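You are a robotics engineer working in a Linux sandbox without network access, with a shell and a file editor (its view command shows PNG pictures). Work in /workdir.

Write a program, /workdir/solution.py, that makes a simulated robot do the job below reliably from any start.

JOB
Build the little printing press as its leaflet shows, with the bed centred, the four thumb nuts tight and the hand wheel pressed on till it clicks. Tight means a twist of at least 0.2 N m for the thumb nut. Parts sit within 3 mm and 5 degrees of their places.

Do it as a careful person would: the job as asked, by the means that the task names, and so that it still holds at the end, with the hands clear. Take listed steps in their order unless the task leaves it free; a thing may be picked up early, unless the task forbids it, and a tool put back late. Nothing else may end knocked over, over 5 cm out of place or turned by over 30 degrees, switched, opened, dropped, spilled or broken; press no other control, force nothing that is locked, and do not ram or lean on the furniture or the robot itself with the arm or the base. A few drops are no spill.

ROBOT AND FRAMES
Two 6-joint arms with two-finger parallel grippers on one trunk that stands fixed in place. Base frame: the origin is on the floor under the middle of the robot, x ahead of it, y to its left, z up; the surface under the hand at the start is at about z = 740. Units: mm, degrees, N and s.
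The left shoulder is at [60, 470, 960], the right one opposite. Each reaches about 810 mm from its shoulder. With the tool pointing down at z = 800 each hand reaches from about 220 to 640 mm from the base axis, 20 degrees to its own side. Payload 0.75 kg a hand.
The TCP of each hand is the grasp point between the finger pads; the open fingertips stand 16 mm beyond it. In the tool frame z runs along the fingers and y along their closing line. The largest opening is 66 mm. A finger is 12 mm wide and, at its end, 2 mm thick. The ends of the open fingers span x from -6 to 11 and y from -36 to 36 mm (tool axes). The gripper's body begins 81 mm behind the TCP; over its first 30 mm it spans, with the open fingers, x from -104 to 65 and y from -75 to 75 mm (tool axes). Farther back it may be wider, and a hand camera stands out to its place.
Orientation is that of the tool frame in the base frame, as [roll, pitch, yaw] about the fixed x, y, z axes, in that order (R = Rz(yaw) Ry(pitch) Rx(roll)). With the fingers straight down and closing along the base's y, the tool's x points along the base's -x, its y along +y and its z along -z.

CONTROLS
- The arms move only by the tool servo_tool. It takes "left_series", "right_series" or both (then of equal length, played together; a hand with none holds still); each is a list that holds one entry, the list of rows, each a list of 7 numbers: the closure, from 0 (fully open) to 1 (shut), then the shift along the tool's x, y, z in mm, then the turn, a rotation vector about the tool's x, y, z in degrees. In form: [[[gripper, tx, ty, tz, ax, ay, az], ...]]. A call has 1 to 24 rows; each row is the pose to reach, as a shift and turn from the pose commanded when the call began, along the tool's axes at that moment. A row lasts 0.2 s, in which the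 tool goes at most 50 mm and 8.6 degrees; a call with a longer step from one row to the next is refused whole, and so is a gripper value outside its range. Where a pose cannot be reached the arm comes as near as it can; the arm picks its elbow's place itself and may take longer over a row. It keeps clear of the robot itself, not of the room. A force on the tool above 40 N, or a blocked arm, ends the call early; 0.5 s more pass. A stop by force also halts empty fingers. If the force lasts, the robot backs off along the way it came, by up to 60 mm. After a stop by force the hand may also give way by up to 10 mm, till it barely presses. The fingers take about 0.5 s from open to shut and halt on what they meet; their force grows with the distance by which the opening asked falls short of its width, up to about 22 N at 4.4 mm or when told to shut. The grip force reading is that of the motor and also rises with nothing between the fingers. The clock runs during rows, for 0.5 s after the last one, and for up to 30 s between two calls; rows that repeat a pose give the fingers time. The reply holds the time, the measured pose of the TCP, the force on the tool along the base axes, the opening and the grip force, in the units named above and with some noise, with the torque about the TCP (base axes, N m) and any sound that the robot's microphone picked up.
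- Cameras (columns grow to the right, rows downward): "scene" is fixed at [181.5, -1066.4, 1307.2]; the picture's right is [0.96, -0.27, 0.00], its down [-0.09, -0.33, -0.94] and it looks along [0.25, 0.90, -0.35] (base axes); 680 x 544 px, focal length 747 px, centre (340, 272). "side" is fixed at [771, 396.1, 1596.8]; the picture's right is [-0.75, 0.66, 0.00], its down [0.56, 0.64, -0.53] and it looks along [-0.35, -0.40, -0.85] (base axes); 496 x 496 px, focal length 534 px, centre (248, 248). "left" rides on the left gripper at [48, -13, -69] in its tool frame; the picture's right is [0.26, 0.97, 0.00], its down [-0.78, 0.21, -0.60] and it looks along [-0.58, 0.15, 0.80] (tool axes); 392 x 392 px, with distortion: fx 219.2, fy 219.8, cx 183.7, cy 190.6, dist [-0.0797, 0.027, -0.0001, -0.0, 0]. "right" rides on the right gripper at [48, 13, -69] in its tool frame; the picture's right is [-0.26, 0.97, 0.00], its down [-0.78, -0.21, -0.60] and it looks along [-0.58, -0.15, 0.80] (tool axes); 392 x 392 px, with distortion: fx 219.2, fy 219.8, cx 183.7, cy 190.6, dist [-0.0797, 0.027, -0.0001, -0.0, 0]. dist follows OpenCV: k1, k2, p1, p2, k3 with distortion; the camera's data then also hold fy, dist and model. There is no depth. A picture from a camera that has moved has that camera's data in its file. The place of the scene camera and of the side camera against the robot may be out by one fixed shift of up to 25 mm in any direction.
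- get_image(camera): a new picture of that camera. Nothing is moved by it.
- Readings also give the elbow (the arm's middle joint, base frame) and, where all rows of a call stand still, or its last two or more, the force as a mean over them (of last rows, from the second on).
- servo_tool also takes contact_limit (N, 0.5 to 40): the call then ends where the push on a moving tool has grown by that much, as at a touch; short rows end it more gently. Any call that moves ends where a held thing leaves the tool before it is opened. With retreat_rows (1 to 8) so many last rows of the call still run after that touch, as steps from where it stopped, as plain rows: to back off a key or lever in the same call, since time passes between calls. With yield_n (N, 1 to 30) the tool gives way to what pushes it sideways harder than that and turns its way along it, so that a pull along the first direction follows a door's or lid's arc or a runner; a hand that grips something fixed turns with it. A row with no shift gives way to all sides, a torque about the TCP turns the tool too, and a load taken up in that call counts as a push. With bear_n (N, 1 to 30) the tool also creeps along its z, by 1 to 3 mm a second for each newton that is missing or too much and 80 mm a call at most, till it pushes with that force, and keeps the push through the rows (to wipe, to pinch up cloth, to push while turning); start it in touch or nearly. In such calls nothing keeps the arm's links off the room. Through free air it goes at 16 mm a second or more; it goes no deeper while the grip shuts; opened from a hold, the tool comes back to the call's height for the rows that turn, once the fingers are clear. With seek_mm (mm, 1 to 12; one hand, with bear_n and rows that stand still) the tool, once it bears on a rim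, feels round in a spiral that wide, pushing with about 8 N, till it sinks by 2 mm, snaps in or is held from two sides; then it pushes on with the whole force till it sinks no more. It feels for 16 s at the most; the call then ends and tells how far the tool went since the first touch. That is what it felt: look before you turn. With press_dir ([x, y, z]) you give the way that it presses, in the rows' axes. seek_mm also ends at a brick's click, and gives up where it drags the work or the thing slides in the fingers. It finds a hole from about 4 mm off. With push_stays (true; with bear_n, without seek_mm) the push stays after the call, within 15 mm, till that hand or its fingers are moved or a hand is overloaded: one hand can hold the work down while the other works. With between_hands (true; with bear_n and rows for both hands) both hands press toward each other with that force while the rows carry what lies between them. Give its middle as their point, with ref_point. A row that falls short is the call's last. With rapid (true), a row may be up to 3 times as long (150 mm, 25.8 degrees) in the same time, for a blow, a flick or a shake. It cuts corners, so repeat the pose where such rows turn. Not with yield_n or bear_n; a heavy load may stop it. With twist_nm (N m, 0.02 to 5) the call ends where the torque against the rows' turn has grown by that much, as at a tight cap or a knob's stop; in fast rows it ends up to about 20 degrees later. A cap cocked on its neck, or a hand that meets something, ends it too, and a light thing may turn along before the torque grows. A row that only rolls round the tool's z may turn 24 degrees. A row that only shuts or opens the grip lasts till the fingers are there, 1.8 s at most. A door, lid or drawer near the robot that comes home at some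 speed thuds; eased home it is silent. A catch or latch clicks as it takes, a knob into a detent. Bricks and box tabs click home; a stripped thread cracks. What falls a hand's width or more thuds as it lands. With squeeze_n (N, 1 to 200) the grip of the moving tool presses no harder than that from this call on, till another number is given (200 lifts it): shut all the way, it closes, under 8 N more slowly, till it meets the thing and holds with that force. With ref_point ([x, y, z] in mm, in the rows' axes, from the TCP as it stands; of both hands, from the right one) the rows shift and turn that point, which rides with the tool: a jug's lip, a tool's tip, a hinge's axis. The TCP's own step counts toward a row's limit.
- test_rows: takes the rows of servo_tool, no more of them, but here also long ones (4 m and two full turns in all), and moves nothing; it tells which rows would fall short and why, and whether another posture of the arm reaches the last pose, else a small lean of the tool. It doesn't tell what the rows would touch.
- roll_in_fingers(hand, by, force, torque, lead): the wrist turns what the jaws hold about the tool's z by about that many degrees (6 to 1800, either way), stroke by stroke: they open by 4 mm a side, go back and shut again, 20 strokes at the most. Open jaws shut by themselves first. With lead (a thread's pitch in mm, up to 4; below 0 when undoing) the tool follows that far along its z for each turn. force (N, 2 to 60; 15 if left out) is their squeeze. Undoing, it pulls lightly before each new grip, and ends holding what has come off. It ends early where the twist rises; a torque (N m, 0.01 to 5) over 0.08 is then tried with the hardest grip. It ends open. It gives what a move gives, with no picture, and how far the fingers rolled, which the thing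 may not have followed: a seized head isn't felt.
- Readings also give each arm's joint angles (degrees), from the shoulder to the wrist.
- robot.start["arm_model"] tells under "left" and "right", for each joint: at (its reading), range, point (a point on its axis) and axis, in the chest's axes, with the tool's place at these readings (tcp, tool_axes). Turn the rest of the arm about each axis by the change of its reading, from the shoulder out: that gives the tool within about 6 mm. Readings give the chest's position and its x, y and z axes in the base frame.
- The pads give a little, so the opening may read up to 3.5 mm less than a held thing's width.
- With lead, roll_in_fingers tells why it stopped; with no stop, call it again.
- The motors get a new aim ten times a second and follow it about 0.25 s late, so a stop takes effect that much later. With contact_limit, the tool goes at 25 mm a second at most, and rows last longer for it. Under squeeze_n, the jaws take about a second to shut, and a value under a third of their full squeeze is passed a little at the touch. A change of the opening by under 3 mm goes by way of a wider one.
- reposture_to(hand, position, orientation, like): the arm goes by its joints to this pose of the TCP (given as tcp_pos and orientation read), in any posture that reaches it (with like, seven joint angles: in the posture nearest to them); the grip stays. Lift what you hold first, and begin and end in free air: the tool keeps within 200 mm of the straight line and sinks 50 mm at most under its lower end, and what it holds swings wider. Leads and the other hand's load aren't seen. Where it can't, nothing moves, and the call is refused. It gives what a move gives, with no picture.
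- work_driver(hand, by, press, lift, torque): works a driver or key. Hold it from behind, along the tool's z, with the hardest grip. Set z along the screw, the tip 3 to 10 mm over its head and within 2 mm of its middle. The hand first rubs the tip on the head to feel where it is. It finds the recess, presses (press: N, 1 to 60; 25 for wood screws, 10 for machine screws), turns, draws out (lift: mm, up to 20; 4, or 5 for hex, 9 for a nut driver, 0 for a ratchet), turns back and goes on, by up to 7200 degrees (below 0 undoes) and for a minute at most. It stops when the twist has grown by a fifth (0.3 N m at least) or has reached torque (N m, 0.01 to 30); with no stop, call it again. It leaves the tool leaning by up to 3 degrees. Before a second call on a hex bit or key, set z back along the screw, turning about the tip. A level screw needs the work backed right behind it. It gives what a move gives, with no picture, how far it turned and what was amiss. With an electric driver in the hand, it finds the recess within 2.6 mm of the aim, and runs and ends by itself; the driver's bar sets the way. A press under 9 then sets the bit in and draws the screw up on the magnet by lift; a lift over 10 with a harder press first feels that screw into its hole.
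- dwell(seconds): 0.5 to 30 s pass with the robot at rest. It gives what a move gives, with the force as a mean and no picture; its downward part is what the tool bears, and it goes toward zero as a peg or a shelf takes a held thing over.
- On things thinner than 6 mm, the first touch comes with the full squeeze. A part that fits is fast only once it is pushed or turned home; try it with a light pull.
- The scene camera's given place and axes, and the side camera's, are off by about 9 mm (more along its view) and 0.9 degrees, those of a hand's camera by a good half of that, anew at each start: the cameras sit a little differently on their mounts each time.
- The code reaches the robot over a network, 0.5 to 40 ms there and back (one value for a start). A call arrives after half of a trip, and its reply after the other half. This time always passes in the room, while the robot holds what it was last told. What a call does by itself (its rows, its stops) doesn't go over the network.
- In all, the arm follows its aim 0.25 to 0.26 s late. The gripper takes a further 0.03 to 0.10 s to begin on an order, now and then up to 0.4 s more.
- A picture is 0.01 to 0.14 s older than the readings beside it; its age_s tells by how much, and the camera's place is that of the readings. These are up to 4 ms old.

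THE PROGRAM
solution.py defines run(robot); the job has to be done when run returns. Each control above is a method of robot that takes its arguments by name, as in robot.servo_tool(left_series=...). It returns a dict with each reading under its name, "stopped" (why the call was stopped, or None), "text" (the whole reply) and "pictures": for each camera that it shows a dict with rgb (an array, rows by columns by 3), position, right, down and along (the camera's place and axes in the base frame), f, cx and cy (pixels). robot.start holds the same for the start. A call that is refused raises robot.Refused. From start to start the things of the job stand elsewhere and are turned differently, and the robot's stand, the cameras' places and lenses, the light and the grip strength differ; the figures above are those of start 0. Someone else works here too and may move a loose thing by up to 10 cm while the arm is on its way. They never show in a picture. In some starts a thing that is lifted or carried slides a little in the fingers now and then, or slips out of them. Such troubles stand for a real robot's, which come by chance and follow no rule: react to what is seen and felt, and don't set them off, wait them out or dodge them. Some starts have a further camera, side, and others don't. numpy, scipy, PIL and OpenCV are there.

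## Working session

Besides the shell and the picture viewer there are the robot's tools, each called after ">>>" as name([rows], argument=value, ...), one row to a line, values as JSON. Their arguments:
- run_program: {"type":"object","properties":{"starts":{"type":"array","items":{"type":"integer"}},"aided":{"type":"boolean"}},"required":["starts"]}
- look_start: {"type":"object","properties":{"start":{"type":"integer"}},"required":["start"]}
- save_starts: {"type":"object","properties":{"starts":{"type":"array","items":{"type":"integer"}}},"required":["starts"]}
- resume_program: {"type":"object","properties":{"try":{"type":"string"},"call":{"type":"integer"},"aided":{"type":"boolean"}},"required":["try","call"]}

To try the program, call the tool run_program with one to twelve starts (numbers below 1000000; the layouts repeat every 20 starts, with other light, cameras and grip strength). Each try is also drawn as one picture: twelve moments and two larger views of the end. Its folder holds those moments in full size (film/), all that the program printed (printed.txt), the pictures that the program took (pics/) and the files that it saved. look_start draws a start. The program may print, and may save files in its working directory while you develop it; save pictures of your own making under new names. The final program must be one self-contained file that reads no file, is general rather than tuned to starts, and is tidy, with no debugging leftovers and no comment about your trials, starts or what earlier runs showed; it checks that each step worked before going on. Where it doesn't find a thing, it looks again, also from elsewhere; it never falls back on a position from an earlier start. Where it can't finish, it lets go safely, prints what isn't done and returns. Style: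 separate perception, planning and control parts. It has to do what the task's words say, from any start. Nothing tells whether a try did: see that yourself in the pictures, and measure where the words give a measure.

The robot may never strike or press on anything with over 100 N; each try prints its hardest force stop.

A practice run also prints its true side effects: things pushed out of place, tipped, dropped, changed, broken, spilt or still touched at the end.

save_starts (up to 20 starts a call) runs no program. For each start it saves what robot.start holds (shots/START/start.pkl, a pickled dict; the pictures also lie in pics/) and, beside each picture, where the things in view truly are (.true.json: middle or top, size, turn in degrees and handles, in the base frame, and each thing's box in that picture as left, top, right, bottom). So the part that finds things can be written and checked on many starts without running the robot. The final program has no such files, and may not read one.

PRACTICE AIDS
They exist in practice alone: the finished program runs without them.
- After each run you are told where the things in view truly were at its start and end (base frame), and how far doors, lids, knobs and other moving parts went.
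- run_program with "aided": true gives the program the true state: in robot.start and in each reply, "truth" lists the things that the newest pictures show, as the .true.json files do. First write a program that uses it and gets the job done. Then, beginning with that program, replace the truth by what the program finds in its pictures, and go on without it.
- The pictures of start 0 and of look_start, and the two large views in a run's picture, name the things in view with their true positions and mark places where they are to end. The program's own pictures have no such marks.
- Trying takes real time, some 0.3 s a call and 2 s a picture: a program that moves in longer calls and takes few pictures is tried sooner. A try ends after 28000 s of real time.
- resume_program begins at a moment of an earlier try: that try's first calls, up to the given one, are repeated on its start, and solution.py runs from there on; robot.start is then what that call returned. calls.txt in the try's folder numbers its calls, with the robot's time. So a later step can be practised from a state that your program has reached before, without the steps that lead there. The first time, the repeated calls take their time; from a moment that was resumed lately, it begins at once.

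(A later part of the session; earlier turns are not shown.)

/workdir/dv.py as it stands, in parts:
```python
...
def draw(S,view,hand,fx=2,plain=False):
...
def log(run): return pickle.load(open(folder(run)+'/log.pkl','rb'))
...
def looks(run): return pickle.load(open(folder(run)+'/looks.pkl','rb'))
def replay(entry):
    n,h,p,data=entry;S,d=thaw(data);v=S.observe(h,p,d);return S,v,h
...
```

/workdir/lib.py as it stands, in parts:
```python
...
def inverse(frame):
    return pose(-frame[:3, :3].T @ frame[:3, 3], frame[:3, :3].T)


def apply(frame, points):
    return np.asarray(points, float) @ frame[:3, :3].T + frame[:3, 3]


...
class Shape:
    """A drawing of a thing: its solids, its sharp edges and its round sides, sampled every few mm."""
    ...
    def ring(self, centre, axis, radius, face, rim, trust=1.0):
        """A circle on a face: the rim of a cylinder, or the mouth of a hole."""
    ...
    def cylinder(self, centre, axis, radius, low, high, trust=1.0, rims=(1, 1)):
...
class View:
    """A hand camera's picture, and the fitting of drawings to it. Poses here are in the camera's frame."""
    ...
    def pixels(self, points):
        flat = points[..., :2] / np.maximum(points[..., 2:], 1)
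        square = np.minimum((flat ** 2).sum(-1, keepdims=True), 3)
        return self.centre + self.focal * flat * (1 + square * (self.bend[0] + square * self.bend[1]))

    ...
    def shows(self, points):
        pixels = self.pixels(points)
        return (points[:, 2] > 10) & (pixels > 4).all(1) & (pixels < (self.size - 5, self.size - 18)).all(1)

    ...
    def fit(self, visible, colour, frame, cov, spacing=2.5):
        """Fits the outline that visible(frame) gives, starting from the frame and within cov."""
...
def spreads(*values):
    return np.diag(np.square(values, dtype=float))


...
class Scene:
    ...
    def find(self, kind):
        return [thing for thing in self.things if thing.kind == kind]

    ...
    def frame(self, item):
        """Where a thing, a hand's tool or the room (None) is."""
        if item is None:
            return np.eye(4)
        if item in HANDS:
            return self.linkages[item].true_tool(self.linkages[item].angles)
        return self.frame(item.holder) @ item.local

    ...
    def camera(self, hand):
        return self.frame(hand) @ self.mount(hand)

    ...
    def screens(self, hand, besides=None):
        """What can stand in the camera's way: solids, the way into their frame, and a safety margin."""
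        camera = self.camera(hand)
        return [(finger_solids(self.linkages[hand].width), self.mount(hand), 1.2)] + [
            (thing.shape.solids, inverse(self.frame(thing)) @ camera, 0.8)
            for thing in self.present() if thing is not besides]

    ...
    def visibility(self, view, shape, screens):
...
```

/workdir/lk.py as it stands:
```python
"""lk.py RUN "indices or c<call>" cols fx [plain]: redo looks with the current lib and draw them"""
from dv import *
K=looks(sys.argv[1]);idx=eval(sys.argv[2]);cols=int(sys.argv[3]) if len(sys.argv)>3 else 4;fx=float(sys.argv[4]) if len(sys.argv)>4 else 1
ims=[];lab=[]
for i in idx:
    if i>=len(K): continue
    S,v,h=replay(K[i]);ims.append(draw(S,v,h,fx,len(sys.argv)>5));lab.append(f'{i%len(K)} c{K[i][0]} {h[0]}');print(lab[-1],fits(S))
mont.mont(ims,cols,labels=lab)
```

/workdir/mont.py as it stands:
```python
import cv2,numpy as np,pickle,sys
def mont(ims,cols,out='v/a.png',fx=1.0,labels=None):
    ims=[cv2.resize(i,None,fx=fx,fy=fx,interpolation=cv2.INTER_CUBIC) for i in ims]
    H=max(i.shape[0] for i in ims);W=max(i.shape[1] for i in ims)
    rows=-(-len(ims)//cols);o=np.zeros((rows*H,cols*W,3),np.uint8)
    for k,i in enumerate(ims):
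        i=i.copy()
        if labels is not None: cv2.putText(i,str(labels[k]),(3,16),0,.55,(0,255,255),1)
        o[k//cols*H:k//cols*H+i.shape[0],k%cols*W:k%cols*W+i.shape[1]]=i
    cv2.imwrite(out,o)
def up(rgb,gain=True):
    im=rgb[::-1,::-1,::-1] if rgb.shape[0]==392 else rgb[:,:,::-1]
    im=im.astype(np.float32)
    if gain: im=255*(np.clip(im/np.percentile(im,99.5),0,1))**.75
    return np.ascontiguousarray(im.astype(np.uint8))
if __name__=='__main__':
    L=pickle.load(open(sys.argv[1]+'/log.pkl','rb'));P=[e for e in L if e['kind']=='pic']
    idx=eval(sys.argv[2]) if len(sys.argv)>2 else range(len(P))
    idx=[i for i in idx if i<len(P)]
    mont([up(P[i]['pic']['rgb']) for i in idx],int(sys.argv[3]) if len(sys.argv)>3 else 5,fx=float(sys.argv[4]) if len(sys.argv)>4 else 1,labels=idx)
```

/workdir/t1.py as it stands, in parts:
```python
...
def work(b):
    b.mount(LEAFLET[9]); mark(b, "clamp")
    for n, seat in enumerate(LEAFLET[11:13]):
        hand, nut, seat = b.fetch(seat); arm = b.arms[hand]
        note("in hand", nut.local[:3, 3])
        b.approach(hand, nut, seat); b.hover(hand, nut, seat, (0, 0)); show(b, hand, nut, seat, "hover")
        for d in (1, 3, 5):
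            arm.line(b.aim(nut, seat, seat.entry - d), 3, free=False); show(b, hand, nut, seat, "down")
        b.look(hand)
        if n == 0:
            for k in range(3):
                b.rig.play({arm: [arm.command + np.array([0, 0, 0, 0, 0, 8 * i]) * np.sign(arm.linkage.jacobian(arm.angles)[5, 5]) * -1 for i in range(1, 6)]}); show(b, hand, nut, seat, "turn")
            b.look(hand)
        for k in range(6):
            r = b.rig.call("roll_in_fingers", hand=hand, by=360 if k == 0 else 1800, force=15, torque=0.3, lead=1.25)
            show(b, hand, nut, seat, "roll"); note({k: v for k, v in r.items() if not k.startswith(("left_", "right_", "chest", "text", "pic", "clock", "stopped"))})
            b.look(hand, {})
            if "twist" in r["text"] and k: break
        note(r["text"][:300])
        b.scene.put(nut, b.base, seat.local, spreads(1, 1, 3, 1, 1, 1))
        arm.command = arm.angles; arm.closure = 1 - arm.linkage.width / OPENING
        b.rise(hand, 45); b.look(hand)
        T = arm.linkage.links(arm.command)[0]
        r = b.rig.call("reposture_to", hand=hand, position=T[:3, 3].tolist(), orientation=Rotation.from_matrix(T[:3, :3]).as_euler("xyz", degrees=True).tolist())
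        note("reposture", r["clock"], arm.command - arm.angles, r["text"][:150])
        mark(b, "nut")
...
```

```bash
cd /workdir && head -28 runs/021_start43/printed.txt | cut -c1-190; python3 - <<'E'
import sys;sys.argv=['']
from dv import *
K=looks('021_start43');print([(i,k[0]) for i,k in enumerate(K)])
L=log('021_start43')
for n,k,r in L:
    if n=='roll_in_fingers' and r['strokes']: print(r['text'][-330:].replace('\n',' | '))
E
python3 lk.py 021_start43 "[9,10,11,12,13,14,15,19,25,26,27,28]" 4 1 plain >/dev/null
```

```text
peck clamp [0 0] [-0.1 -0.1 42.6  0.1  0.2 -0.5]
   slide 36.5 None [-0.6 -0.  37.  -0.   0.2 -0.3] [0.4, -1.6, 5.3]
   slide 32.5 0.5 [-0.5  0.  33.3  0.1 -0.  -0.2] [0.4, -2.2, 4.5]
   slide 16.5 1.3 [-0.3  0.1 14.8 -0.1  0.  -0.2] [3.0, -2.4, 4.7]
   slide -1 -0.4 [-0.3  0.   0.7  0.  -0.1 -0.2] [2.4, -3.3, 9.1]
   slide -3.3 1.3 [ 0.3  0.7  0.3  0.2 -0.3 -0.2] [0.4, -0.5, 12.3]
seated clamp [ 0.1  0.3  0.4 -0.2  0.  -0.2] [   97.5    76.3    53.4 31821.6]
== clamp call 466 clock 659.7 real 59
in hand [ 1.7 -0.1 11.2]
hover 688.0 [-0.2 -0.1 21.  -0.2  0.1] j6 44 [1.9, -2.3, 3.9] 0.0 25.9 None None
down 689.0 [ 0.5 -0.6 15.6 -0.1 -0. ] j6 44 [1.8, -2.5, 4.4] 0.04 25.9 None None
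down 689.7 [-0.3 -0.3 12.9  0.1 -0. ] j6 44 [0.7, -3.4, 5.5] 0.03 25.9 None None
down 690.5 [-0.1 -0.4 11.3  0.   0.1] j6 44 [-8.7, 12.4, -0.2] -0.03 25.9 None None
turn 692.5 [ 0.1 -0.2 10.5  0.3  0.2] j6 4 [-2.1, 1.6, 2.7] -0.03 25.9 None None
turn 694.0 [ 0.1  0.  10.3  0.8  0.4] j6 -35 [-7.6, 9.5, 1.5] 0.03 25.9 None None
turn 695.5 [ 0.2  0.  10.   1.1  0.5] j6 -76 [-6.5, 6.6, 1.9] -0.02 25.9 None None
roll 767.1 [ 3.1  2.7 -9.8 -1.4 -4.4] j6 -150 [0.2, 1.8, 4.0] -0.04 65.6 None None
{'stops so far': '1, the hardest at 40 N', 'fingers rolled': 72.0, 'strokes': 3}
roll 801.1 [ 9.1 12.  -7.9 -1.6 -3.9] j6 -174 [1.7, -1.8, -0.1] -0.04 15.2 the grip shut on nothing None
{'stops so far': '1, the hardest at 40 N', 'fingers rolled': 60.0, 'strokes': 2}
roll 816.5 [-0.9  8.6  5.8  1.1 -0.6] j6 -122 [1.6, -2.6, 1.7] -0.01 0.0 the grip shut on nothing None
{'stops so far': '1, the hardest at 40 N', 'fingers rolled': 0.0, 'strokes': 0}
roll 819.0 [-0.9  8.7  5.6  1.1 -0.5] j6 -122 [0.8, -1.3, 1.2] -0.01 0.0 the jaws are shut, and hold nothing None
{'stops so far': '1, the hardest at 40 N', 'fingers rolled': 0.0, 'strokes': 0}
roll 821.5 [-1.   8.5  5.4  1.  -0.6] j6 -121 [1.5, -1.8, 1.1] 0.0 0.0 the jaws are shut, and hold nothing None
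{'stops so far': '1, the hardest at 40 N', 'fingers rolled': 0.0, 'strokes': 0}
roll 824.0 [-1.2  8.7  5.1  1.  -0.7] j6 -122 [0.8, -0.6, 1.9] 0.01 0.0 the jaws are shut, and hold nothing None
{'stops so far': '1, the hardest at 40 N', 'fingers rolled': 0.0, 'strokes': 0}
[(0, 445), (1, 447), (2, 453), (3, 455), (4, 457), (5, 466), (6, 468), (7, 470), (8, 476), (9, 478), (10, 479), (11, 481), (12, 483), (13, 485), (14, 487), (15, 489), (16, 494), (17, 498), (18, 500), (19, 502), (20, 504), (21, 506), (22, 508), (23, 510), (24, 512), (25, 516), (26, 518), (27, 525), (28, 527), (29, 529), (30, 535), (31, 537), (32, 539), (33, 541)]
.02, 0.0] | right_gripper_width: 29.8 | right_gripper_force: 0.2 | right_joint angles: [32.0, -39.4, 0.0, 137.0, -4.5, 70.4, 36.4] | right_elbow: [-61.6, -545.0, 1227.4] | chest position: [-0.0, -0.1, 960.0] | chest axes: [[1.0, 0.0, 0.0], [0.0, 1.0, 0.0], [0.0, 0.0, 1.0]] | stops so far: 1, the hardest at 40 N | fingers rolled: 72.0 | strokes: 3
er_force: 0.0 | right_joint angles: [32.0, -39.4, 0.0, 137.0, -4.5, 70.4, 36.4] | right_elbow: [-61.6, -545.0, 1227.4] | chest position: [0.1, -0.2, 960.0] | chest axes: [[1.0, 0.0, -0.0001], [0.0, 1.0, 0.0001], [0.0001, -0.0001, 1.0]] | stops so far: 1, the hardest at 40 N | fingers rolled: 60.0 | strokes: 2 | stopped: the grip shut on nothing
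, -0.02] | right_gripper_width: 29.8 | right_gripper_force: 0.0 | right_joint angles: [32.0, -39.4, 0.0, 137.0, -4.5, 70.4, 36.4] | right_elbow: [-61.6, -545.0, 1227.4] | chest position: [-0.0, -0.1, 960.0] | chest axes: [[1.0, 0.0, 0.0], [0.0, 1.0, 0.0], [0.0, 0.0, 1.0]] | stops so far: 1, the hardest at 40 N | fingers rolled: 360.0 | strokes: 3
ight_joint angles: [32.0, -39.4, 0.0, 137.0, -4.5, 70.4, 36.4] | right_elbow: [-61.6, -545.0, 1227.4] | chest position: [-0.0, -0.1, 960.0] | chest axes: [[1.0, 0.0, 0.0], [0.0, 1.0, 0.0], [0.0, 0.0, 1.0]] | stops so far: 1, the hardest at 40 N | fingers rolled: 219.0 | strokes: 4 | stopped: the twist at the wrist rose to the torque asked for
```

View /workdir/v/a.png

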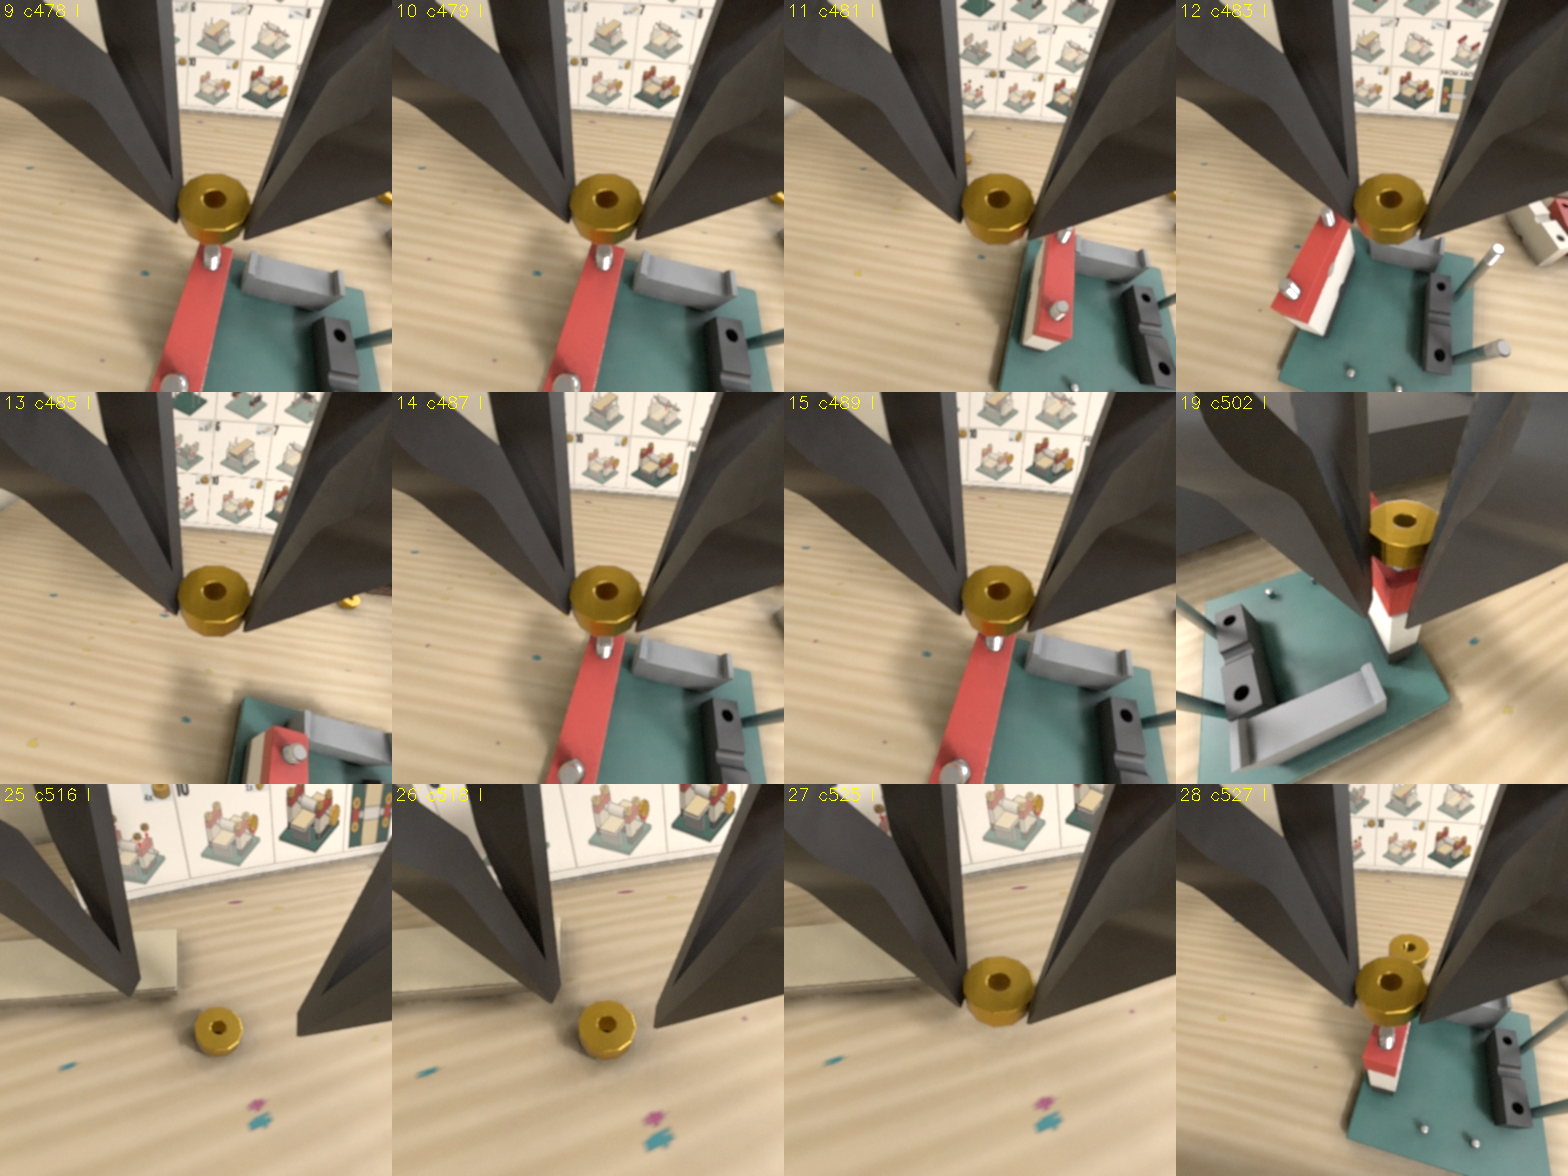

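```bash
cd /workdir && cat > tf.py <<'E'
"""tf.py RUN idx: every fit tried in these looks"""
from dv import *
K=looks(sys.argv[1]);ims=[];of=View.fit
def f(self,vis,col,*a,**k):
    r=of(self,vis,col,*a,**k)
    if r and r.length>20: print(f'{col}:{r.support:.2f}/{r.likeness:.2f}/{r.share:.2f}/{r.length:.0f}',end=' ')
    return r
View.fit=f
for i in eval(sys.argv[2]):
    print(i,end=' ');S,v,h=replay(K[i]);print([t for t in S.things if t.lost]);ims.append(draw(S,v,h,float(sys.argv[3]) if len(sys.argv)>3 else 1.3))
mont.mont(ims,3)
E
python3 tf.py 021_start43 "[9,11,12]"
```

```text
9 yellow:0.79/0.80/0.87/171 green:0.95/0.81/0.07/58 red:1.00/0.76/0.44/274 white:0.24/0.00/0.10/46 black:0.24/0.23/0.09/25 grey:0.83/0.54/0.91/182 black:0.03/0.02/0.75/233 []
11 yellow:0.82/0.79/0.84/160 green:0.61/0.49/0.57/388 [base]
12 yellow:0.80/0.79/0.84/160 red:0.58/0.32/0.21/22 green:0.63/0.48/0.70/477 [base]
```

View /workdir/v/a.png

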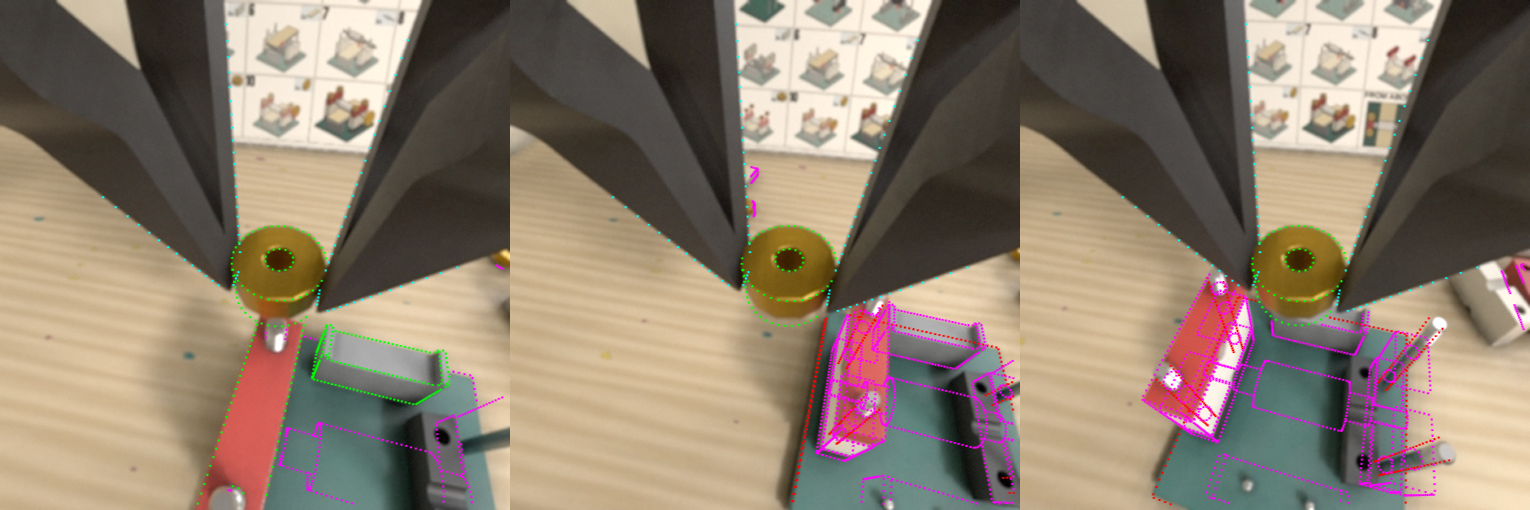

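```bash
cd /workdir && python3 - <<'E'
import sys;sys.argv=['']
from dv import *
ims=[]
def crop(run,i,p=None,r=32):
    K=looks(run);S,v,h=replay(K[i]);im=mont.up(v.rgb)
    out=[]
    for t in S.find('nut'):
        P=apply(inverse(S.camera(h)),S.frame(t)[:3,3][None])
        if v.shows(P)[0] and (t.fit or p):
            x,y=(391-v.pixels(P)[0]).astype(int) if p is None else p;R=int(20*220/np.linalg.norm(P))+3 if p is None else r
            c=im[max(y-R,0):y+R,max(x-R,0):x+R];out.append(cv2.resize(c,(380,380),interpolation=cv2.INTER_CUBIC))
            if p: break
    return out
ims+=crop('021_start43',19,(226,140),50)+crop('021_start43',18,(226,150),60)+crop('021_start43',32,(220,130),60)+crop('021_start43',33)+crop('020_start43',12)+crop('020_start43',15)+crop('021_start43',26)+crop('021_start43',24,(215,200),70)
mont.mont(ims[:8],4)
E
```

```text
(no output)
```

View /workdir/v/a.png

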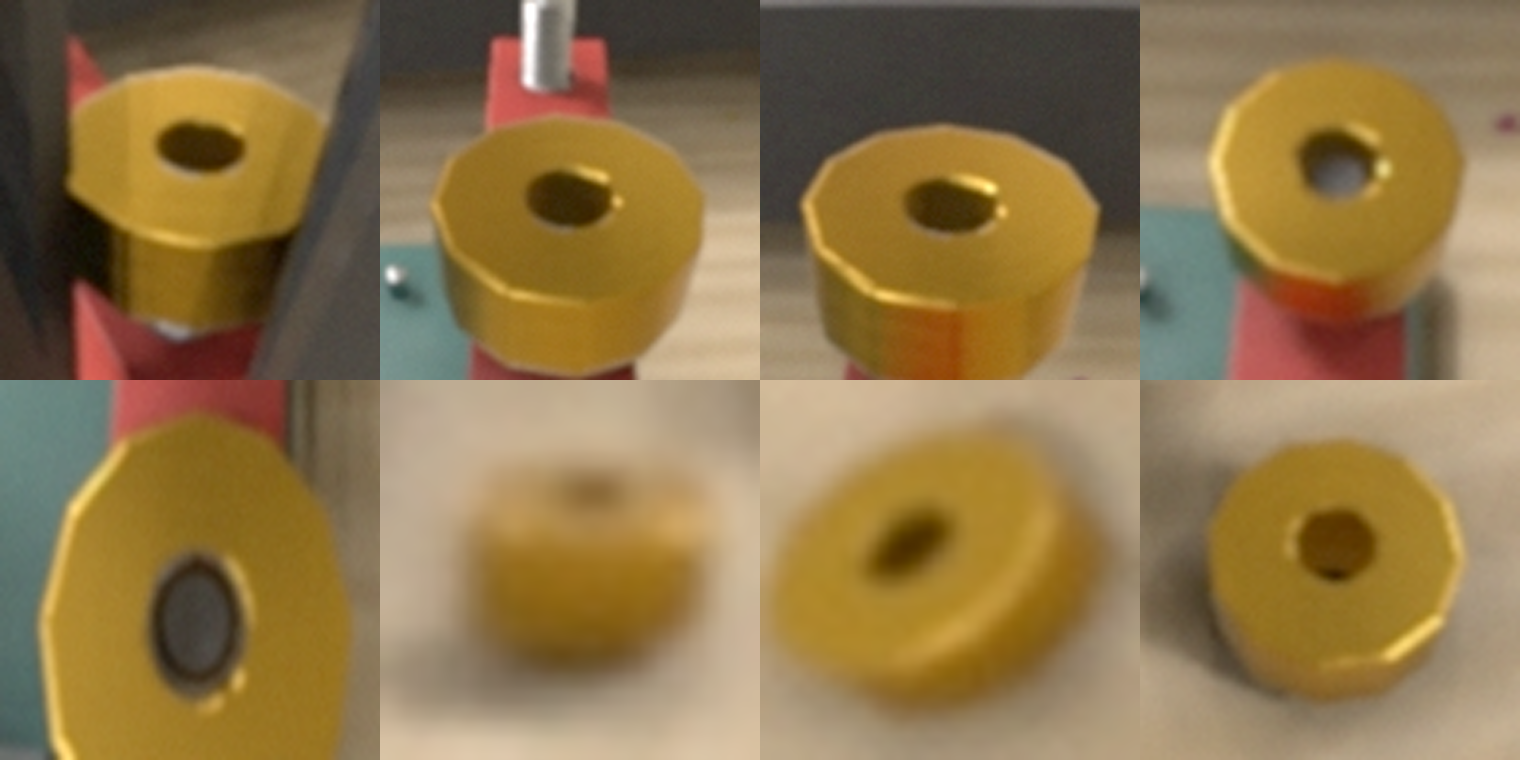

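```bash
cd /workdir && python3 - <<'E'
import sys;sys.argv=['']
from dv import *
items=[]
for run,idx in(('021_start43',[7,8,9,14,26,27,28]),('020_start43',[1,2,3,6,7,8])):
    K=looks(run)
    for i in idx:
        S,v,h=replay(K[i])
        for t in S.find('nut'):
            seen=inverse(S.camera(h))@S.frame(t)
            if t.fit and np.linalg.norm(seen[:3,3])<150: items.append((S,v,h,t,seen))
print(len(items))
for r,H in itertools.product((12.8,13.1,13.3),(11,12,13,14.5)):
    sh=Shape("yellow").cylinder((0,0,0),2,r,7-H,7,1,(1,1)).ring((0,0,7),2,3.9,1,False);o=[];z=[]
    for S,v,h,t,seen in items:
        f=v.fit(S.visibility(v,sh,S.screens(h,t)),'yellow',seen,spreads(2,2,2,1,1,0));o.append(f.support)
        if t.holder is None: z.append((S.camera(h)@f.frame)[2,3])
    print(r,H,round(np.mean(o),3),round(np.mean(z),1))
E
```

```text
17
12.8 11 0.922 749.4
12.8 12 0.899 748.8
12.8 13 0.859 748.2
12.8 14.5 0.762 747.7
13.1 11 0.923 748.2
13.1 12 0.918 747.7
13.1 13 0.894 747.1
13.1 14.5 0.737 746.8
13.3 11 0.931 747.3
13.3 12 0.935 746.7
13.3 13 0.917 746.3
13.3 14.5 0.789 745.7
```

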